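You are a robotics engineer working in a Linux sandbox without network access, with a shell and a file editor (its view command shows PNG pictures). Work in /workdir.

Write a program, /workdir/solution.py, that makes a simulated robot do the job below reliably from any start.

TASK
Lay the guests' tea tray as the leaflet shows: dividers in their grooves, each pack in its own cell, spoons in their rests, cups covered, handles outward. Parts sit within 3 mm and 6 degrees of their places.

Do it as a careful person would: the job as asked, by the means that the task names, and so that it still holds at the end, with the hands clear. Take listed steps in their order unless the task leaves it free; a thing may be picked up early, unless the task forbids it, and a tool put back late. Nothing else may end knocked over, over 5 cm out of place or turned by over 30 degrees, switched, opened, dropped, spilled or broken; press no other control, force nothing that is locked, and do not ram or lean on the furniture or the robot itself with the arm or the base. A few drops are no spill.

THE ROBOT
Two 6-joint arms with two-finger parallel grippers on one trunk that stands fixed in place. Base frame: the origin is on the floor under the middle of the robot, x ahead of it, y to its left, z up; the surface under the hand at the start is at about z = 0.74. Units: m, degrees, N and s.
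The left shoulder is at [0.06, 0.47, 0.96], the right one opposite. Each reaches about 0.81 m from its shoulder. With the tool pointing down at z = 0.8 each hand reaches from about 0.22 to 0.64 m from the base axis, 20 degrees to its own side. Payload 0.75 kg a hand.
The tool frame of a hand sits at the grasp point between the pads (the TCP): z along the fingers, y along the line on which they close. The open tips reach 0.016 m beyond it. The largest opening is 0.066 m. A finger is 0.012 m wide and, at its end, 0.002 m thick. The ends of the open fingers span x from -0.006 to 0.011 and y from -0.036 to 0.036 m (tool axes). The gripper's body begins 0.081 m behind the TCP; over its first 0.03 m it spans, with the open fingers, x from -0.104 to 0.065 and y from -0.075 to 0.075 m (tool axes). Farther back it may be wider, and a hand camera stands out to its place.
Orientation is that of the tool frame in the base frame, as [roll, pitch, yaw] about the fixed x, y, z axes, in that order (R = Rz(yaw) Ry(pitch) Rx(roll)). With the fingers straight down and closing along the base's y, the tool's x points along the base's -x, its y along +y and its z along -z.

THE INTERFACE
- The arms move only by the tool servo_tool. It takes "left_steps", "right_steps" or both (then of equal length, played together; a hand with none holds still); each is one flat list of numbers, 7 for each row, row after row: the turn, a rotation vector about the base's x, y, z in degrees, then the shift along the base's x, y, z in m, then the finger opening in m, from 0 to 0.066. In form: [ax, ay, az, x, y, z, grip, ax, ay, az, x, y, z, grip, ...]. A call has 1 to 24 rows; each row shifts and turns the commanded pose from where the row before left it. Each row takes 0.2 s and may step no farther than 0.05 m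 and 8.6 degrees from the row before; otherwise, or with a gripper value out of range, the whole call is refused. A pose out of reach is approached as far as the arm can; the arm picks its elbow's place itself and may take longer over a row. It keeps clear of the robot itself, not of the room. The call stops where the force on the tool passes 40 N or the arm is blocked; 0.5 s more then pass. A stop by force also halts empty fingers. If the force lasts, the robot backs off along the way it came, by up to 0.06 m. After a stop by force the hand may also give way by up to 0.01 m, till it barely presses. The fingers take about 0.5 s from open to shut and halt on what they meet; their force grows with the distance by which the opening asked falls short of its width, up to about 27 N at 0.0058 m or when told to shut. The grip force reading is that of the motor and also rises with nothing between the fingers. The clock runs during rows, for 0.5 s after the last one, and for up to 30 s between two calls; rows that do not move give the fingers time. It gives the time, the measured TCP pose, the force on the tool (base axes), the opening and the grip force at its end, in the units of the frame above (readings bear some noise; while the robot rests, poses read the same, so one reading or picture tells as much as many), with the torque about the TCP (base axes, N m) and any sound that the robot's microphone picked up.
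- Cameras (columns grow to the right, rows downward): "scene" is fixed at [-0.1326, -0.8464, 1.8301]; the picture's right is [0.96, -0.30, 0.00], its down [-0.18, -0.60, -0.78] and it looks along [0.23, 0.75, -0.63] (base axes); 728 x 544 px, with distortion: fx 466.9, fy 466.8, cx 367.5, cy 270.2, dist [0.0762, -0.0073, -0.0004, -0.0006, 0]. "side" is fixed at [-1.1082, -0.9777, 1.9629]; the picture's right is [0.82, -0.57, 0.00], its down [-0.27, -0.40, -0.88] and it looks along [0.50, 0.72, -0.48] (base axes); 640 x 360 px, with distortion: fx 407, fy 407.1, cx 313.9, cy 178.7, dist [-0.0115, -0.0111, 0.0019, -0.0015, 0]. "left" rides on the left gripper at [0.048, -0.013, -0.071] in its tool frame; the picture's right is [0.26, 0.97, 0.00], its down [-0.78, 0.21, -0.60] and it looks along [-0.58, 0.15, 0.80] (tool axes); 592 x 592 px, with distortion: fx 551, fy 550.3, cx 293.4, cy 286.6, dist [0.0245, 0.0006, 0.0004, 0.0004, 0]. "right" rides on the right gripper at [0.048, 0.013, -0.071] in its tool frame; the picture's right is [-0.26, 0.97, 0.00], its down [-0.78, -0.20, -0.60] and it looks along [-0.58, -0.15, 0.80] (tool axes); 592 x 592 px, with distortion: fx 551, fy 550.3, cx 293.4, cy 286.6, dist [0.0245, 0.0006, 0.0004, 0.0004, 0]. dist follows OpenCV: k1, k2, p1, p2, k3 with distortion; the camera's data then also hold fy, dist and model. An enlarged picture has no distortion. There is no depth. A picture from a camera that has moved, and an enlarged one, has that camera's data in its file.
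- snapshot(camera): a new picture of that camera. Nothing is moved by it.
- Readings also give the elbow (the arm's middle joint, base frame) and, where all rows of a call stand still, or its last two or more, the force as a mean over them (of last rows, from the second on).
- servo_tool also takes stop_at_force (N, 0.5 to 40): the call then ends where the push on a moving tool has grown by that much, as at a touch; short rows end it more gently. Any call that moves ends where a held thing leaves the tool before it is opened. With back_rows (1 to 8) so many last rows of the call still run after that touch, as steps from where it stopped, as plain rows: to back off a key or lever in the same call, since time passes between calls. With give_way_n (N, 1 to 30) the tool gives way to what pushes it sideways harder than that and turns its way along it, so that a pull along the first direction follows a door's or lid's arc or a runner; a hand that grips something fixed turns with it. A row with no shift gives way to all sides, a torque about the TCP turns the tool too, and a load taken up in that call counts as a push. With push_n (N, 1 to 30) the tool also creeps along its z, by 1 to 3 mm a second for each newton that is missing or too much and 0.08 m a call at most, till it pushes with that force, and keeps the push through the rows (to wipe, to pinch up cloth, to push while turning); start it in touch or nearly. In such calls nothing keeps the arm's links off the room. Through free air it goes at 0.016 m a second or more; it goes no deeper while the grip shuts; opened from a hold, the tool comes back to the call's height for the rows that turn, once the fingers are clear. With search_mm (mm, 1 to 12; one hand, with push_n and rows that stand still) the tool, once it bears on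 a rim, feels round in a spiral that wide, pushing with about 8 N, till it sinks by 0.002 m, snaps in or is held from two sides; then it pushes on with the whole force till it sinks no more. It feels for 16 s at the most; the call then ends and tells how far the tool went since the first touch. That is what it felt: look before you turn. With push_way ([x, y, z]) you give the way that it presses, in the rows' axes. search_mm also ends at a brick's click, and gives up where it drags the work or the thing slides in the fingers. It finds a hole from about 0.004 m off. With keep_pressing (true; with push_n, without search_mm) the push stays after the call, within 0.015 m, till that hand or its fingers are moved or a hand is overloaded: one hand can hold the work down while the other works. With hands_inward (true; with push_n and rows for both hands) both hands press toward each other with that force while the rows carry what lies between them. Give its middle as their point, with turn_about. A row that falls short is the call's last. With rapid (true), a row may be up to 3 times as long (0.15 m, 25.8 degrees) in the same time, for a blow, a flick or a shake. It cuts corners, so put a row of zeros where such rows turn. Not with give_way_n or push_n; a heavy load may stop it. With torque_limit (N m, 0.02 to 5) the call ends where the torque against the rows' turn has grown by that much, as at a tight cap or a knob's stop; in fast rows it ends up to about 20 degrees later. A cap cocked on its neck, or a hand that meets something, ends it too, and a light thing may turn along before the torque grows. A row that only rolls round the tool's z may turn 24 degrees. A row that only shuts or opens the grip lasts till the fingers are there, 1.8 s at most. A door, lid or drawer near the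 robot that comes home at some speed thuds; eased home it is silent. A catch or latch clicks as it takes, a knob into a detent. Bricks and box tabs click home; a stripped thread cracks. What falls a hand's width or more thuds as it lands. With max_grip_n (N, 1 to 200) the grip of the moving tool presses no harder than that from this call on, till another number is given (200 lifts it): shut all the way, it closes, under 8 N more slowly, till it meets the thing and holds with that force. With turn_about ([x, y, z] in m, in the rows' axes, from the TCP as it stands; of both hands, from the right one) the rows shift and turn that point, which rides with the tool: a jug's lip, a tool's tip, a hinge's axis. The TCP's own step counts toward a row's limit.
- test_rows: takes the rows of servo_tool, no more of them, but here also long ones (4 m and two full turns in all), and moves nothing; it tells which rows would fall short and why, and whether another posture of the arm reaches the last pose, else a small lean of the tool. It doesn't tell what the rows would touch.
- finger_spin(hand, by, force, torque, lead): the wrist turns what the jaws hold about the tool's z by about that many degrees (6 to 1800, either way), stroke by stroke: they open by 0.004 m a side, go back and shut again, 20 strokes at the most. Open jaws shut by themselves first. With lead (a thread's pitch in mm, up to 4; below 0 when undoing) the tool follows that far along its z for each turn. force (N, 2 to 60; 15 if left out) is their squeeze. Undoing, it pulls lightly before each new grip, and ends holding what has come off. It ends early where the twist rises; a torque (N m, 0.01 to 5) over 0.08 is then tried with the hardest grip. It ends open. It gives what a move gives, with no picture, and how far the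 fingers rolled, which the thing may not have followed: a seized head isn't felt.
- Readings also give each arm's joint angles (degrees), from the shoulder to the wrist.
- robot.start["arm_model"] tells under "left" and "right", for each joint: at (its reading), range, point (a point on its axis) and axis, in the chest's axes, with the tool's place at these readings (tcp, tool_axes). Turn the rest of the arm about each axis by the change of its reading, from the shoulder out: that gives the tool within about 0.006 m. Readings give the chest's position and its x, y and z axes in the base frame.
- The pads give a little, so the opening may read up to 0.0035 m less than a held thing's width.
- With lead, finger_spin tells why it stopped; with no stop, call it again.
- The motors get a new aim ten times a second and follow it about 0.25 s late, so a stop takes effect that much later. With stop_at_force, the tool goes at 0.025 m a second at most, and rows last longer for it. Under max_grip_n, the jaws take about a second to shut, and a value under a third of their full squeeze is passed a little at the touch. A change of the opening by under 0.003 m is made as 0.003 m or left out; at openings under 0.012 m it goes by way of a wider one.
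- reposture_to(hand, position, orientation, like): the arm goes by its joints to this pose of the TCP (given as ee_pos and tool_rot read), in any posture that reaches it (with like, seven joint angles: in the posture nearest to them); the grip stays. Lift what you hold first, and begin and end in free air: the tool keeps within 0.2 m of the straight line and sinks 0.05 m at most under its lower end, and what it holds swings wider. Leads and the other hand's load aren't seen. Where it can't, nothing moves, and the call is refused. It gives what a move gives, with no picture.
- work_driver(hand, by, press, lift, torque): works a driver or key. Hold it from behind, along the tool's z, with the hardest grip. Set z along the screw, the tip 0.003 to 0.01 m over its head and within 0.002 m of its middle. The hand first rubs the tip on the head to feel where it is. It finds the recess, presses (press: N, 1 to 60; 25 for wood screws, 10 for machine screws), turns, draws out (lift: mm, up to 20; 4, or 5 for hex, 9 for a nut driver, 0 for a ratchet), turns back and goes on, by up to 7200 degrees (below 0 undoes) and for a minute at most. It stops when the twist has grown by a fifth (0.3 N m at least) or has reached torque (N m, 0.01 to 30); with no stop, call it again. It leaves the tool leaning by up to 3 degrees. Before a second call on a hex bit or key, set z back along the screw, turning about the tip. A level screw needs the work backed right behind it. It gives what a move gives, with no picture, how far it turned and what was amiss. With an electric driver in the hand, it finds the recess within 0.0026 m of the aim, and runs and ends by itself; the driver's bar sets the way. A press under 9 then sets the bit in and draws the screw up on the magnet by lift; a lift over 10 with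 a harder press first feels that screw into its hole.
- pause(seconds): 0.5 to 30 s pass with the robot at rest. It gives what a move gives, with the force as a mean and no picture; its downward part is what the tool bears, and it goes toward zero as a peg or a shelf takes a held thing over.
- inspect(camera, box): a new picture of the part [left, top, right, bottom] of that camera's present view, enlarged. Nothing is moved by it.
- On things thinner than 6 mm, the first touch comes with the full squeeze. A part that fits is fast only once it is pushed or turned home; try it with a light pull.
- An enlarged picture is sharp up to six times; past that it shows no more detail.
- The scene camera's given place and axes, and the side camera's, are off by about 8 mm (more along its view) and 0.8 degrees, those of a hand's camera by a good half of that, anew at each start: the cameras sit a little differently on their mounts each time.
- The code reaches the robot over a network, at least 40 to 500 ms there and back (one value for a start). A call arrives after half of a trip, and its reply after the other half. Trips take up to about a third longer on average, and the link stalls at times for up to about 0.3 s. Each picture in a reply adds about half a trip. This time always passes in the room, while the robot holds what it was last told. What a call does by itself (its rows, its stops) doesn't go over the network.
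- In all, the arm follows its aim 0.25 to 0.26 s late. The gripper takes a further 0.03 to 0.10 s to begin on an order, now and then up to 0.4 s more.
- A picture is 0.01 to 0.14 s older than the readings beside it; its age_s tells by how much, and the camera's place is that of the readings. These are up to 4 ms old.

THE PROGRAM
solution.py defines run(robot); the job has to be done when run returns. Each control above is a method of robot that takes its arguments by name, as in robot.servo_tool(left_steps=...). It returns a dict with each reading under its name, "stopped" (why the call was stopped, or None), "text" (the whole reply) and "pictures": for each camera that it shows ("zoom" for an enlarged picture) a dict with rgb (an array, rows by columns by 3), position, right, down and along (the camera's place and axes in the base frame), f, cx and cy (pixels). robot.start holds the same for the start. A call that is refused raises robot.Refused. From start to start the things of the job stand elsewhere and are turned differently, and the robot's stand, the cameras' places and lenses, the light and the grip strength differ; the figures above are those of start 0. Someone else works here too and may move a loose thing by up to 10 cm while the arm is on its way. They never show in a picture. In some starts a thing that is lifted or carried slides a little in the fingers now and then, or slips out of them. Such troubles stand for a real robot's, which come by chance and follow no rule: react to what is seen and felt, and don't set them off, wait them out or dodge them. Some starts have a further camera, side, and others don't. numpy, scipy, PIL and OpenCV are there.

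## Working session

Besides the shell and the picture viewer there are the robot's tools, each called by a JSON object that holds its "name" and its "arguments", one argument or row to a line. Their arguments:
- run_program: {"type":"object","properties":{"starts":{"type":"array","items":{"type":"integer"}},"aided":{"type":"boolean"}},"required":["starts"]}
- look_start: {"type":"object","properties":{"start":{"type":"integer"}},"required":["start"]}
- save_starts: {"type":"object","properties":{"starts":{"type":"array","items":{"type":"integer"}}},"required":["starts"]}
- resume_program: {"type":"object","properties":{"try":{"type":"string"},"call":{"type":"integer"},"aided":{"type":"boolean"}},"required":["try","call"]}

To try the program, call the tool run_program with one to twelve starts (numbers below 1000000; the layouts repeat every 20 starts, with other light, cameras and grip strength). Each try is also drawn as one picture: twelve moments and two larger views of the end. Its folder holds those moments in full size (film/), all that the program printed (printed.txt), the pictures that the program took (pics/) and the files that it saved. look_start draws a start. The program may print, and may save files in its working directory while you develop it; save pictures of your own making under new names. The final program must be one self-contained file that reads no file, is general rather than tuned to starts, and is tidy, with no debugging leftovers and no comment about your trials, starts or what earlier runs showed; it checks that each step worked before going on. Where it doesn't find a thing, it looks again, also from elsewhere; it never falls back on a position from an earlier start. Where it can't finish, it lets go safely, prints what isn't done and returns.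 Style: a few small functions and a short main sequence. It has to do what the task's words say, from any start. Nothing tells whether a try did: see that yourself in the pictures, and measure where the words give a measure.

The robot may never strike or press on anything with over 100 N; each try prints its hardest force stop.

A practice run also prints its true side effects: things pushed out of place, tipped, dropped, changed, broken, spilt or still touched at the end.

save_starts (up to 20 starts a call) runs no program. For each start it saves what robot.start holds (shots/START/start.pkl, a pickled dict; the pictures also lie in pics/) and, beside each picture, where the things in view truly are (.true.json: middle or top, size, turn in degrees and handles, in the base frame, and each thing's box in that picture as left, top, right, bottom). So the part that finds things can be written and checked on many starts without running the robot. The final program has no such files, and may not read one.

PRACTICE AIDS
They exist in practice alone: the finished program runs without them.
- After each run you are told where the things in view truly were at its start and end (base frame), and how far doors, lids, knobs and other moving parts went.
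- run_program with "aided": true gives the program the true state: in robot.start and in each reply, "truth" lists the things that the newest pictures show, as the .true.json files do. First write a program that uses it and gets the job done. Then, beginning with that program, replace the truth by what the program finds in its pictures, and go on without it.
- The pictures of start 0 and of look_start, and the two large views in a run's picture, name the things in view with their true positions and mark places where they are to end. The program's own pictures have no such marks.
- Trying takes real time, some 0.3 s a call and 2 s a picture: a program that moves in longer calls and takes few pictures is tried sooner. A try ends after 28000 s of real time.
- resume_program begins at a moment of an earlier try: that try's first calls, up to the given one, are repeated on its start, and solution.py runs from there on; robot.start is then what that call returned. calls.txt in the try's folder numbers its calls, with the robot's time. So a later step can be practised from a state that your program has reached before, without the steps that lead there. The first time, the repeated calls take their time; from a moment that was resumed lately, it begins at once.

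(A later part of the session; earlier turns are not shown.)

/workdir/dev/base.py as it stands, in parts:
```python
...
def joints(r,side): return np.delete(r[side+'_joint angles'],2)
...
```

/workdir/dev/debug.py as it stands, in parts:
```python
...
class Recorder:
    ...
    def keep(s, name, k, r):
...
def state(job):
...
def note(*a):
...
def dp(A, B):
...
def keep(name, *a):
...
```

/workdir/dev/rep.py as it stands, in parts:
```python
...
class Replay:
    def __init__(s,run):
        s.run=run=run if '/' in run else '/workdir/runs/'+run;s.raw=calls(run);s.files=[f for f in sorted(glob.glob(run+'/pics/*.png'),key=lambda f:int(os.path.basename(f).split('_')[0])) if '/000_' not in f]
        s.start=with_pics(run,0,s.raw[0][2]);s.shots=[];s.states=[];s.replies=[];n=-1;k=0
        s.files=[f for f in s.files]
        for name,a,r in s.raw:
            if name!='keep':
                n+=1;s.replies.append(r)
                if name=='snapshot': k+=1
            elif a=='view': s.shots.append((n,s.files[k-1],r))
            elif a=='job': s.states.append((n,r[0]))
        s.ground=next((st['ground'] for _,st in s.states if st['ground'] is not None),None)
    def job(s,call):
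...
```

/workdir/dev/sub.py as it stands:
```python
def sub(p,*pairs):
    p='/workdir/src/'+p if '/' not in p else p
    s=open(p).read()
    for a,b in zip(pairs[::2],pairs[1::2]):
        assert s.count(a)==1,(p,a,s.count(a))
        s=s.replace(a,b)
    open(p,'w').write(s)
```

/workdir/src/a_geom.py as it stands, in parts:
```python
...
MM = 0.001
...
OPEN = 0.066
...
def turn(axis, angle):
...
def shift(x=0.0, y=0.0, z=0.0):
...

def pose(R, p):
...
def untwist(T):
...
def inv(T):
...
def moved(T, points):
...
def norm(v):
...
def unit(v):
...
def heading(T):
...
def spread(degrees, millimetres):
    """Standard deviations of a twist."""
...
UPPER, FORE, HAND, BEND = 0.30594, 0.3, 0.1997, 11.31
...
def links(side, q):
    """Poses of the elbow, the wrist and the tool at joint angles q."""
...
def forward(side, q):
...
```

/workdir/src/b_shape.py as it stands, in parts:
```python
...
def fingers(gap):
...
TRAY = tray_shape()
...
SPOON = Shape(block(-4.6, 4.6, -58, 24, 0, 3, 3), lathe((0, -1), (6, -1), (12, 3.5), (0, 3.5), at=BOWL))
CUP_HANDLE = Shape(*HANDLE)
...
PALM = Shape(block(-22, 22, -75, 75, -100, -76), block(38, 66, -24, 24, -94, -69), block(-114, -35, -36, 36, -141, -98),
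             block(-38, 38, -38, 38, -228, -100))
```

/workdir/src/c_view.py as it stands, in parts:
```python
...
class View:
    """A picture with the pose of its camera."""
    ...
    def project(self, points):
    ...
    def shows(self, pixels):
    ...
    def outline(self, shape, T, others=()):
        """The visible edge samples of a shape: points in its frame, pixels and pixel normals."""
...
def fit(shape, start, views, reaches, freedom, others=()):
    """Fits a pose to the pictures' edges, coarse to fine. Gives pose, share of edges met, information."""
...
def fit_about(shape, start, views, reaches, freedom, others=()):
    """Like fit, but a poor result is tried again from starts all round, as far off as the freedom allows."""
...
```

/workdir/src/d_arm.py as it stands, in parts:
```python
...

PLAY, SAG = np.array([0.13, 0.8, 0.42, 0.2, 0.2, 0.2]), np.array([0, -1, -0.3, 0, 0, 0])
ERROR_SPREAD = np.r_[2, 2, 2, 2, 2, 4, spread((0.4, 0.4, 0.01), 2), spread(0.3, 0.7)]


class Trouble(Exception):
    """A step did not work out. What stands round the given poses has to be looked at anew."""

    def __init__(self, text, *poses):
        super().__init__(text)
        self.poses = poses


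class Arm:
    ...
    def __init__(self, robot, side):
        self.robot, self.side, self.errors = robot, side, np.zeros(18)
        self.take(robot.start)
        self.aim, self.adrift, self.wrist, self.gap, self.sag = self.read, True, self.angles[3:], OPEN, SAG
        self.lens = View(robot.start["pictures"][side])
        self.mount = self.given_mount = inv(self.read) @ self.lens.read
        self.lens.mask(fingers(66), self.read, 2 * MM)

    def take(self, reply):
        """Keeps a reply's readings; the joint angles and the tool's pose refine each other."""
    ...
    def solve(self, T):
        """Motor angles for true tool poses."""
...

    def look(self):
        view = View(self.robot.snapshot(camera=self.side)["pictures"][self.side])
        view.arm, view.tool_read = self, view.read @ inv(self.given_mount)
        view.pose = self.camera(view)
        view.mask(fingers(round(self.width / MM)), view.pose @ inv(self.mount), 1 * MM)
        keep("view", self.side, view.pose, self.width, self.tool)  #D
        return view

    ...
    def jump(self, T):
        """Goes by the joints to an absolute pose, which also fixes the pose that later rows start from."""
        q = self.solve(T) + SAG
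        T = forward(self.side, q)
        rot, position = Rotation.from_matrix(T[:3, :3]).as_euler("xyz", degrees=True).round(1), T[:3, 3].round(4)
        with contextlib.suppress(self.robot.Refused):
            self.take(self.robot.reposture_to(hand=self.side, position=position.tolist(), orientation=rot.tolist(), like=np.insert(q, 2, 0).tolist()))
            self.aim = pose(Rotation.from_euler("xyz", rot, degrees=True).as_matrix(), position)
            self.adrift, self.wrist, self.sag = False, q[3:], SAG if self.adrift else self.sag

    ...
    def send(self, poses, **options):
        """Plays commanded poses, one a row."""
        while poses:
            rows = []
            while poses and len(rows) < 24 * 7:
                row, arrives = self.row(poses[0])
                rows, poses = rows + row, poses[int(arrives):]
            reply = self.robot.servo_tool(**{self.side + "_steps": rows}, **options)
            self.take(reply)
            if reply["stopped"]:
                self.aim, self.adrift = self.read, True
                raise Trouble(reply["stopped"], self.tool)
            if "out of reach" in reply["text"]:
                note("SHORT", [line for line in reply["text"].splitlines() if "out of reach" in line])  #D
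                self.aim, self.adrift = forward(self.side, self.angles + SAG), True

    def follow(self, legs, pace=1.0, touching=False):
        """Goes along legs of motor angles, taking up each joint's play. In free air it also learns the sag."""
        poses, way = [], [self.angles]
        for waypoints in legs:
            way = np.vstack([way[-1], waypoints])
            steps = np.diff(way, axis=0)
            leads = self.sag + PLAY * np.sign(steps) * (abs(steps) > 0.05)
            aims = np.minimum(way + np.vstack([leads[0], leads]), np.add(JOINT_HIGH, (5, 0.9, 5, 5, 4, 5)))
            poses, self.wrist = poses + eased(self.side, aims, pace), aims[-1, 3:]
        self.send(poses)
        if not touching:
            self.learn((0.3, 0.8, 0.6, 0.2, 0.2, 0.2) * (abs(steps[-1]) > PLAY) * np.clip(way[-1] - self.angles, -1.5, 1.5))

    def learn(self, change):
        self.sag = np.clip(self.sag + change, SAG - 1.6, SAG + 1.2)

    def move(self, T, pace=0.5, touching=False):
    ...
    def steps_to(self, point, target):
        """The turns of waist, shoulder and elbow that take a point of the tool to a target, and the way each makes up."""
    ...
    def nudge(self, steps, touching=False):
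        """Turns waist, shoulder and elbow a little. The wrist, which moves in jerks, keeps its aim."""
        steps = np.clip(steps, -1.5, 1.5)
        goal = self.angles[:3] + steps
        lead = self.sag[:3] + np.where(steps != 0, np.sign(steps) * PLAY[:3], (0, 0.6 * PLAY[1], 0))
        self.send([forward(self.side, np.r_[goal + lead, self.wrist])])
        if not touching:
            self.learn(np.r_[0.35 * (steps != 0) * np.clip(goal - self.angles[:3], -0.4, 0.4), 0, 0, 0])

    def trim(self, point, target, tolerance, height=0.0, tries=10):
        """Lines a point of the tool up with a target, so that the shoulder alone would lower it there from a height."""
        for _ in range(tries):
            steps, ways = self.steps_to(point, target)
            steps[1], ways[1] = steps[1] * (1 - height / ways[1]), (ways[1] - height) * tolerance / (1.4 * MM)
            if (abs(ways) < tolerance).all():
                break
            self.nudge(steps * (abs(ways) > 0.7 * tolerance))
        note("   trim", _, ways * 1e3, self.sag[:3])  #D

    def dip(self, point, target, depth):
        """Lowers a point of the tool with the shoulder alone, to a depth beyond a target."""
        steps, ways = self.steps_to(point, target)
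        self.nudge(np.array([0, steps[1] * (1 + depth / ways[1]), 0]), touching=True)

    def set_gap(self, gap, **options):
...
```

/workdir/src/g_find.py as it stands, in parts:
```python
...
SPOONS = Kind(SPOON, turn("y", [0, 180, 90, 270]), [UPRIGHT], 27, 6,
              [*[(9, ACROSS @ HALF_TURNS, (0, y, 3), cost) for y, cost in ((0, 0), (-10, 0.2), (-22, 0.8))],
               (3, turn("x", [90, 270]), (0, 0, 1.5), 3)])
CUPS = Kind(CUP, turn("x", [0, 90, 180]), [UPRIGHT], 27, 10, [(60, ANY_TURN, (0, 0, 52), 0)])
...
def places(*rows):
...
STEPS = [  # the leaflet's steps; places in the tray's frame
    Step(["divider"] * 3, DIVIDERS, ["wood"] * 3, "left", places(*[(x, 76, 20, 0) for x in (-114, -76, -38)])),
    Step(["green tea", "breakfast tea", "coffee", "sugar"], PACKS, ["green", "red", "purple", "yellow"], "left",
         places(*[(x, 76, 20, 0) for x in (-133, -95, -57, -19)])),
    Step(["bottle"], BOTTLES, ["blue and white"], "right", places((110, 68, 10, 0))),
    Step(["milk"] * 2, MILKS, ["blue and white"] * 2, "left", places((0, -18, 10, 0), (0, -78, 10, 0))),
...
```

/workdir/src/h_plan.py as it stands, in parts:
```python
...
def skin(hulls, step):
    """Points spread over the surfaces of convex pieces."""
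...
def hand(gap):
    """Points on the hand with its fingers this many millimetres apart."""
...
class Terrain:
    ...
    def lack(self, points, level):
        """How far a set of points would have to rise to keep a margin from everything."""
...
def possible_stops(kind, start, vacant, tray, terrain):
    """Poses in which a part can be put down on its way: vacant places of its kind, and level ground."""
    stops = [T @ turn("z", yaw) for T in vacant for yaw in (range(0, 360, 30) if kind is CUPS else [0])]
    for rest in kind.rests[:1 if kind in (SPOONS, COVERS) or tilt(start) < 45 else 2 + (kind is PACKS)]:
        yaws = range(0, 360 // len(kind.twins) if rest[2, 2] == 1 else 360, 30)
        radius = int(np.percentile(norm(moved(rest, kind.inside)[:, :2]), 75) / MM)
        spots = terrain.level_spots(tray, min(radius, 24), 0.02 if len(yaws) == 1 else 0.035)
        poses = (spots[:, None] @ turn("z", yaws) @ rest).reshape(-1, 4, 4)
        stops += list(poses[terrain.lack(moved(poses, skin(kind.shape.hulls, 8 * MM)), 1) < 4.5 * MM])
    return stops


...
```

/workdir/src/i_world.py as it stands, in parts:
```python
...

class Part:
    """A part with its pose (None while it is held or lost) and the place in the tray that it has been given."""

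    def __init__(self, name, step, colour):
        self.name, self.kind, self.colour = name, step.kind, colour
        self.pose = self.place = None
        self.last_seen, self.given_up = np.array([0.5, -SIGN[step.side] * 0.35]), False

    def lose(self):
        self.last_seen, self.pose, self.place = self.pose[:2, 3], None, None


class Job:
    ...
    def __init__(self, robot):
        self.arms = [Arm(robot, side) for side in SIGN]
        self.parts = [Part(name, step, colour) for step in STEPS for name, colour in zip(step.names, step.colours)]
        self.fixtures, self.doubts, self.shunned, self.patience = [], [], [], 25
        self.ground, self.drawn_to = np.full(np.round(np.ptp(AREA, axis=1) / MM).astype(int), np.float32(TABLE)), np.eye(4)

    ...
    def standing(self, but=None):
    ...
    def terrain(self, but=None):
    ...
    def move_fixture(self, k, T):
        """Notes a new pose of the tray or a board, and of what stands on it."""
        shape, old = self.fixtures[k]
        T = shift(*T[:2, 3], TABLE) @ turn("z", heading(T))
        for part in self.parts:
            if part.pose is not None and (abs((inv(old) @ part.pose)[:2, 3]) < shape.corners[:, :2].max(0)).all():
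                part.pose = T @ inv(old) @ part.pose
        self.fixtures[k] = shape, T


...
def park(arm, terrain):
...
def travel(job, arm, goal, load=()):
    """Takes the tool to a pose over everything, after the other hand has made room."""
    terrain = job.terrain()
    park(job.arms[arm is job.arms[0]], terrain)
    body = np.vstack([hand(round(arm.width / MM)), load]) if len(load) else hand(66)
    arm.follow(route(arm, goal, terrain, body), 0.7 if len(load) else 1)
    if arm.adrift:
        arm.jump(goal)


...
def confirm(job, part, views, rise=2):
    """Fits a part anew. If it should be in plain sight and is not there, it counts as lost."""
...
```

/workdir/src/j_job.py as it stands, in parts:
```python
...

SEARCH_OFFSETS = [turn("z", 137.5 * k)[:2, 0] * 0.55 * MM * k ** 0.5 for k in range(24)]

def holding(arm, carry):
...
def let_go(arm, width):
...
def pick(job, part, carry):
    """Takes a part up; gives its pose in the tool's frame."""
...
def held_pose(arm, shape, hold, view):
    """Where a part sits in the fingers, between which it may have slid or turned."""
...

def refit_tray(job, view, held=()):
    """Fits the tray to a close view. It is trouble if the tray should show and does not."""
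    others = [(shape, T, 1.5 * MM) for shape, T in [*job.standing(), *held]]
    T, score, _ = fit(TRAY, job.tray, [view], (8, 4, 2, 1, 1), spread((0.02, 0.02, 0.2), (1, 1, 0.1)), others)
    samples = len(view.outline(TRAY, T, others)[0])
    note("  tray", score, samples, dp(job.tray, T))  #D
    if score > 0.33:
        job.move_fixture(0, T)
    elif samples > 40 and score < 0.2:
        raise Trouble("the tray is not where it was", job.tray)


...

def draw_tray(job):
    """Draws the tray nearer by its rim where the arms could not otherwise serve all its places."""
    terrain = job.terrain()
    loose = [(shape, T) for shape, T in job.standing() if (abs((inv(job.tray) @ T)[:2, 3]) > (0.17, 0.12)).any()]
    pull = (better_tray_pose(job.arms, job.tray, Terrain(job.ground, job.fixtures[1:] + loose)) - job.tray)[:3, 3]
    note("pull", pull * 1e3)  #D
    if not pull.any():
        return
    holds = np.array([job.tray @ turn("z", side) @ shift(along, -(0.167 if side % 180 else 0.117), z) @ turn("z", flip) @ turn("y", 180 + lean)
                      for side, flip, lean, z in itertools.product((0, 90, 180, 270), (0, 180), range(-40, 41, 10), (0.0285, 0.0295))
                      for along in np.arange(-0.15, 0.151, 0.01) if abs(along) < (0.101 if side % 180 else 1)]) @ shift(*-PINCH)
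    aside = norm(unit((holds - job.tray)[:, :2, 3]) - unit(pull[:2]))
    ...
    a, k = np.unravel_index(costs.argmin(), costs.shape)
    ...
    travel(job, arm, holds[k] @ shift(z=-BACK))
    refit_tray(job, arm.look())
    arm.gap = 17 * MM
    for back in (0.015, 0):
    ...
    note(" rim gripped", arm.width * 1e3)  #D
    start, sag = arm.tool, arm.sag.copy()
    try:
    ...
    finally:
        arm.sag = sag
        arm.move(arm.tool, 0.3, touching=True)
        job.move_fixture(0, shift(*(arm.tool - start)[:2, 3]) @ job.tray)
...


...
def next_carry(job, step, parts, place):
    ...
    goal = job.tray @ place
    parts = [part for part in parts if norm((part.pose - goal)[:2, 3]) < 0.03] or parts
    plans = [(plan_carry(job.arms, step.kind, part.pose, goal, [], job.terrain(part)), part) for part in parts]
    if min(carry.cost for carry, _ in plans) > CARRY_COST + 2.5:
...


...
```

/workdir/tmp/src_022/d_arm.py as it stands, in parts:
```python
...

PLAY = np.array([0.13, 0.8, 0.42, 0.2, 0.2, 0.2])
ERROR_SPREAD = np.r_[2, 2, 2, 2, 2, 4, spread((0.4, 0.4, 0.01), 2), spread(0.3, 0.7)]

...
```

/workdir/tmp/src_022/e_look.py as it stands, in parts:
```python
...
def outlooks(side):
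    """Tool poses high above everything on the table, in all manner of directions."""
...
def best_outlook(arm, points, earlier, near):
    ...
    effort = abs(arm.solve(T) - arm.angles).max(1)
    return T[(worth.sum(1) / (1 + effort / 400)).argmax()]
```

```bash
cd /workdir && cp -r src tmp/src_029 && python - <<'E'
import sys;sys.path.insert(0,'dev')
from sub import sub
sub('d_arm.py',
'PLAY, SAG = np.array([0.13, 0.8, 0.42, 0.2, 0.2, 0.2]), np.array([0, -1, -0.3, 0, 0, 0])\n','PLAY = np.array([0.13, 0.8, 0.42, 0.2, 0.2, 0.2])\n',
'''class Trouble(''','''def sag(q):
    """How far the motors' aims have to lie from the joint angles q to bear the arm's weight."""
    reach = UPPER * np.sin(np.radians(q[..., 1] + BEND)) + FORE * np.sin(np.radians(q[..., 1] + q[..., 2]))
    return np.multiply.outer(reach, (0, -1.9, 0, 0, 0, 0)) + (0, -0.3, -0.35, 0, 0, 0)


class Trouble(''',
'''        self.aim, self.adrift, self.wrist, self.gap, self.sag = self.read, True, self.angles[3:], OPEN, SAG
''','''        self.aim, self.adrift, self.wrist, self.gap = self.read, True, self.angles[3:], OPEN
        self.bias, self.partner = np.zeros(6), None
''',
'''    def look(self):
        view = View(self.robot.snapshot(camera=self.side)["pictures"][self.side])
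''','''    def look(self, closely_at=None):
        """A view by the hand's camera, enlarged if points are given."""
        if closely_at is None:
            view = View(self.robot.snapshot(camera=self.side)["pictures"][self.side])
        else:
            pixels = self.lens.project(moved(inv(self.tool), closely_at))
            half = np.clip(np.ptp(pixels, axis=0).max() / 2, 50, 200)
            middle = np.clip((pixels.min(0) + pixels.max(0)) / 2, half, len(self.lens.rgb) - half)
            box = np.int32([middle - half, middle + half]).ravel().tolist()
            view = View(self.robot.inspect(camera=self.side, box=box)["pictures"]["zoom"])
''',
'q = self.solve(T) + SAG\n','q = self.solve(T) + sag(self.solve(T))\n',
'self.adrift, self.wrist, self.sag = False, q[3:], SAG if self.adrift else self.sag','self.adrift, self.wrist, self.bias = False, q[3:], np.zeros(6)',
'''            self.take(reply)
            if reply["stopped"]:
                self.aim, self.adrift = self.read, True
''','''            self.take(reply)
            self.partner.take(reply)
            if reply["stopped"]:
                self.aim, self.adrift, self.partner.adrift = self.read, True, True
''',
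'forward(self.side, self.angles + SAG), True','forward(self.side, self.angles + sag(self.angles)), True',
'''            leads = self.sag + PLAY * np.sign(steps) * (abs(steps) > 0.05)
''','''            leads = self.lead(way[1:], np.sign(steps) * (abs(steps) > 0.05), touching)
''',
'''    def learn(self, change):
        self.sag = np.clip(self.sag + change, SAG - 1.6, SAG + 1.2)
''','''    def lead(self, q, directions, touching):
        """How far the aims have to run ahead of the joints. Seeking touch, the shoulder must not fall short."""
        bias = np.maximum(self.bias, np.where(np.arange(6) == 1, 0.1, -np.inf)) if touching else self.bias
        return sag(q) + bias + PLAY * directions

    def learn(self, change):
        self.bias = np.clip(self.bias + change, -0.7, 0.5)
''',
'''        lead = self.sag[:3] + np.where(steps != 0, np.sign(steps) * PLAY[:3], (0, 0.6 * PLAY[1], 0))
''','''        lead = self.lead(self.angles, np.r_[np.where(steps != 0, np.sign(steps), (0, 0.6, 0)), 0, 0, 0], touching)[:3]
''',
'note("   trim", _, ways * 1e3, self.sag[:3])','note("   trim", _, ways * 1e3, self.bias[:3])',
'In free air it also learns the sag.','In free air it also learns from its lag.',
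'''    def dip(self, point, target, depth):
        """Lowers a point of the tool with the shoulder alone, to a depth beyond a target."""
        steps, ways = self.steps_to(point, target)
        self.nudge(np.array([0, steps[1] * (1 + depth / ways[1]), 0]), touching=True)
''','''    def dip(self, point, target, depth, more=0.0):
        """Lowers a point of the tool with the shoulder alone, to a depth beyond a target and some degrees more."""
        steps, ways = self.steps_to(point, target)
        self.nudge(np.array([0, steps[1] * (1 + depth / ways[1]) + more, 0]), touching=True)
''')
sub('i_world.py',
'''        self.parts = [Part(''','''        self.arms[0].partner, self.arms[1].partner = self.arms[::-1]
        self.parts = [Part(''',
'park(job.arms[arm is job.arms[0]], terrain)','park(arm.partner, terrain)')
sub('e_look.py','''    return T[(worth.sum(1) / (1 + effort / 400)).argmax()]
''','''    return T[(worth.sum(1) / (1 + effort / 400)).argmax()]


def spine(side, q):
    """Points along the forearm and the hand."""
    elbow, wrist, tool = (T[..., :3, 3] for T in links(side, q))
    return np.concatenate([np.linspace(elbow, wrist, 5, axis=-2), np.linspace(wrist, tool, 4, axis=-2)], -2)


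def best_vantage(arm, things, others, earlier):
    """The tool pose, well clear of the other arm, that best shows some things round a spot from a new side."""
    spot, view = things[0][1][:3, 3], copy.copy(arm.lens)
    T = outlooks(arm.side)
    T = T[view.shows(view.project(moved(inv(T), spot + 0.05 * np.r_[np.eye(3), -np.eye(3)]))).all(1)]
    ways = spine(arm.side, np.linspace(arm.angles, arm.solve(T), 7)[1:])
    gaps = norm(ways[..., None, :] - spine(arm.partner.side, arm.partner.angles)).min((0, 2, 3))
    T, worth = T[gaps > min(0.24, gaps.max() - MM)][:250], []
    for view.pose in T @ arm.mount:
        ray = view.pose[:3, 3] - spot
        samples = [(norm(moved(at, view.outline(shape, at, others + things[:k] + things[k + 1:])[0]) - spot) < 0.08).sum()
                   for k, (shape, at, _) in enumerate(things)]
        novelty = np.prod([min(norm(unit(ray) - unit(other.pose[:3, 3] - spot)), 0.9) ** 2 for other in earlier])
        worth.append(np.sqrt(np.prod(samples) / max(norm(ray), 0.4)) * novelty)
    return T[np.argmax(worth / (1 + abs(arm.solve(T) - arm.angles).max(1) / 400))]
''')
s=open('src/j_job.py').read()
a=s.index('def refit_tray(');b=s.index('def draw_tray(')
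s=s[:a]+'''def watched_hold(job, arm, shape, hold):
    """The hold as the other hand's camera finds it from two sides, measured against the tray itself."""
    watcher, views, seen = arm.partner, [], []
    for _ in range(2):
        T = arm.tool @ hold
        others = [(fingers(round(arm.width / MM)), arm.tool, MM), (PALM, arm.tool, 0), *[(*thing, MM) for thing in job.standing()]]
        watcher.move(best_vantage(watcher, [(shape, T, MM), (TRAY, job.tray, 0)], others, views), 1)
        view = watcher.look(T[:3, 3] + max(shape.radius, 0.07) * np.r_[np.eye(3), -np.eye(3)])
        about = shift(*T[:3, 3]) @ turn("z", heading(job.tray))
        tray, score, _ = fit_about(TRAY, job.tray, [view], (18, 12, 7, 4, 2, 2), spread(0.15, 3), [*others, (shape, T, 4 * MM)])
        note("  tray", score, len(view.outline(TRAY, tray, others)[0]), dp(about, tray @ inv(job.tray) @ about))  #D
        keep("watch", arm.tool, hold, job.tray, arm.width, state(job))  #D
        view.pose = job.tray @ inv(tray) @ view.pose
        views.append(view)
        seen += [(view, arm.tool)] * (score > 0.25)
    if not seen:
        raise Trouble("the tray is not where it was", job.tray)
    for view, tool in seen:
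        view.pose = arm.tool @ inv(tool) @ view.pose
    T, score, _ = fit_about(shape, arm.tool @ hold, [view for view, _ in seen], (14, 9, 5, 3, 2, 2), spread(1.5, 3), [*others, (TRAY, job.tray, 0)])
    note("  watched", score, "apart", norm(np.subtract(*[unit(view.pose[:3, 3] - T[:3, 3]) for view in views])), dp(arm.tool @ hold, T))  #D
    return inv(arm.tool) @ T if score > 0.25 else hold


def enter(arm, foot, mouth):
    """Tries gently to pass a point of the held part through a narrow mouth."""
    arm.trim(foot, mouth, 0.35 * MM, 2.3 * MM)
    for more in (0.05, 0.45):
        arm.dip(foot, mouth, 3 * MM, more)
        note("   enter", (moved(arm.tool, foot[None])[0] - mouth) * 1e3, arm.force)  #D
        if moved(arm.tool, foot[None])[0, 2] < mouth[2] - 2.5 * MM:
            return True
    return False


def lower(arm, end, hold):
    """Lowers a held part in short steps; gives the height at which it came to bear."""
    before, height = np.inf, (arm.tool @ hold - end)[2, 3]
    while MM < height < before - MM:
        arm.move(shift(z=max(height - 8 * MM, -3 * MM)) @ end @ inv(hold), 0.3, touching=True)
        before, height = height, (arm.tool @ hold - end)[2, 3]
        note("   lower", dp(end, arm.tool @ hold), arm.force)  #D
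    return height


def insert(job, arm, kind, hold, end):
    """Feels a held part into a place of the tray, in a spiral round where it is seen to be."""
    rim = kind.rim
    for k, offset in enumerate(SEARCH_OFFSETS):
        if k % 3 == 0:
            hold = watched_hold(job, arm, kind.shape, hold)
        if np.degrees(norm(untwist(inv(end) @ arm.tool @ hold)[:3])) > 1.2:
            arm.move(shift(z=rim + 4 * MM) @ end @ inv(hold))
        aim = end @ shift(*offset)
        if enter(arm, hold[:3, 3], aim[:3, 3] + (0, 0, rim)):
            rim = lower(arm, aim, hold)
            note("  lowered to", rim * 1e3, "try", k + 1, dp(end, arm.tool @ hold))  #D
            if rim < 2.5 * MM:
                return hold
        arm.trim(hold[:3, 3], end[:3, 3] + (0, 0, rim), MM, 3 * MM, 2)
    raise Trouble("it does not go in", end)


def even_out(job, arm, hold, end):
    """Slides a held spoon along its rests, which do not guide it lengthwise."""
    for _ in range(3):
        hold = watched_hold(job, arm, SPOON, hold)
        off = (inv(end) @ arm.tool @ hold)[:3, 3]
        note("  lowered spoon", _, dp(end, arm.tool @ hold))  #D
        if abs(off[1]) < MM and off[2] < 2.5 * MM:
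            return
        arm.trim(hold[:3, 3], end[:3, 3] + (0, 0, MM), 0.4 * MM, tries=6)


def put(job, arm, kind, hold, end):
    """Carries a held part to a place of the tray, to its stand or to level ground."""
    in_tray = any(norm((job.tray @ place - end)[:3, 3]) < 5 * MM for step in STEPS if step.kind is kind for place in step.places)
    rim = kind.rim * in_tray
    travel(job, arm, shift(z=rim + 0.02) @ end @ inv(hold), moved(hold, skin(kind.shape.hulls, 10 * MM)))
    hold = held_pose(arm, kind.shape, hold, arm.look())
    arm.move(shift(z=rim + 6 * MM) @ end @ inv(hold))
    if not in_tray:
        lower(arm, end, hold)
    elif kind is SPOONS:
        even_out(job, arm, insert(job, arm, kind, hold, end), end)
    else:
        insert(job, arm, kind, hold, end)


def carry_over(job, part, carry):
    """One carry. If the part cannot be put where it should go, it goes back to where it came from."""
    arm, hold = carry.arm, pick(job, part, carry)
    try:
        put(job, arm, part.kind, hold, carry.end)
    except Trouble as trouble:
        note("TROUBLE in put", trouble, arm.width * 1e3, arm.tool[:3, 3] * 1e3)  #D
        job.doubts.append(arm.tool[:2, 3])
        if holding(arm, carry):
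            put(job, arm, part.kind, hold, carry.start)
            part.pose = carry.start
        raise
    finally:
        let_go(arm, carry.width)
    part.pose = carry.end @ carry.settle
    if not confirm(job, part, [arm.look()], 0.4):
        raise Trouble("it does not stand where it was put", carry.end)
    part.pose = carry.end @ carry.settle


'''+s[b:]
open('src/j_job.py','w').write(s)
sub('j_job.py',
'for k in range(24)]','for k in range(15)]',
'''    refit_tray(job, arm.look())
    arm.gap = 17''','''    T, score, _ = fit(TRAY, job.tray, [arm.look()], (8, 4, 2, 1, 1), spread(0.2, 1.5), [(*thing, MM) for thing in job.standing()])
    note("  tray", score, dp(job.tray, T))  #D
    if score < 0.25:
        raise Trouble("the tray is not where it was", job.tray)
    job.move_fixture(0, T)
    arm.gap = 17''',
'start, sag = arm.tool, arm.sag.copy()','start = arm.tool',
'        arm.sag = sag\n','        arm.bias = np.zeros(6)\n',
'''    parts = [part for part in parts if norm((part.pose - goal)[:2, 3]) < 0.03] or parts
''','''    strays = [part for part in parts if stands_on(TRAY, job.tray, part.pose)]
    parts = [part for part in parts if norm((part.pose - goal)[:2, 3]) < 0.03] or strays or parts
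''',
'if (abs((inv(job.tray) @ T)[:2, 3]) > (0.17, 0.12)).any()]','if not stands_on(TRAY, job.tray, T)]')
sub('i_world.py','if part.pose is not None and (abs((inv(old) @ part.pose)[:2, 3]) < shape.corners[:, :2].max(0)).all():','if part.pose is not None and stands_on(shape, old, part.pose):',
'''class Part:''','''def stands_on(slab, at, T):
    return (abs((inv(at) @ T)[:2, 3]) < slab.corners[:, :2].max(0)).all()


class Part:''')
sub('h_plan.py','''    stops = [T @ turn("z", yaw) for T in vacant for yaw in (range(0, 360, 30) if kind is CUPS else [0])]
''','''    stops = [T @ turn("z", yaw) for T in vacant for yaw in (range(0, 360, 30) if kind is CUPS else [0])]
    stops = [T for T in stops if kind is not CUPS or terrain.lack(moved(T, CUP_HANDLE.corners), 1) < 0]
''')
sub('dev/rep.py',"if name=='snapshot': k+=1","if name in('snapshot','inspect'): k+=1")
E
grep -n "SAG\|\.sag" src/*.py; ./build.sh dev/debug.py && cd dev && python - <<'E'
from rep import *
R=Replay('029_start25');j=R.job(404);arm=j.arms[1];arm.take(R.replies[405]);arm.partner.take(R.replies[405]);T=j.tray@STEPS[4].places[1]@shift(z=.01)
others=[(fingers(9),arm.tool,MM),(PALM,arm.tool,0),*[(*t,MM) for t in j.standing()]];vs=[]
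for _ in range(2):
    t=time.time();P=best_vantage(arm.partner,[(SPOON,T,MM),(TRAY,j.tray,0)],others,vs);v=copy.copy(arm.lens);v.pose=P@arm.partner.mount;vs.append(v);print(time.time()-t,v.pose[:3,3],T[:3,3],arm.partner.solve(P).round())
E
```

```text
1.4940903186798096 [0.516 0.301 1.03 ] [0.526 0.044 0.782] [ 23.  34.  58.  12.  89. -73.]
1.7614469528198242 [0.196 0.149 1.061] [0.526 0.044 0.782] [ 73.   1. 101. -28.  63.  19.]
```

```bash
cd /workdir && wc -l src/*.py && ls dev && nproc && free -g
```

```text
  128 src/a_geom.py
  139 src/b_shape.py
  154 src/c_view.py
  184 src/d_arm.py
   54 src/e_look.py
  117 src/f_calibrate.py
  151 src/g_find.py
  245 src/h_plan.py
  209 src/i_world.py
  314 src/j_job.py
 1695 total
base.py
c1.py
c2.py
debug.py
e1.py
e2.py
e20.py
e21.py
e3.py
e4.py
e5.py
e6.py
e7.py
e8.py
e9.py
f1.py
f2.py
f3.py
f4.py
fit0.py
m1.py
m10.py
m2.py
m2h.py
m3.py
m4.py
m5.py
m6.py
m7.py
m8.py
m9.py
meas_shapes.py
mont.py
n1.py
off.py
p1.py
p2.py
p3.py
p4.py
plot.py
rep.py
s1.py
s2.py
s3.py
s4.py
s5.py
s6.py
s7.py
s8.py
sl.py
sp.py
sub.py
sum.py
t1.py
tl.sh
v1.py
v2.py
v3.py
v4.py
v5.py
v6.py
v7.py
w1.py
w2.py
w3.py
x_survey.py
2
               total        used        free      shared  buff/cache   available
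Mem:               3           0           3           0           0           3
Swap:              0           0           0
```

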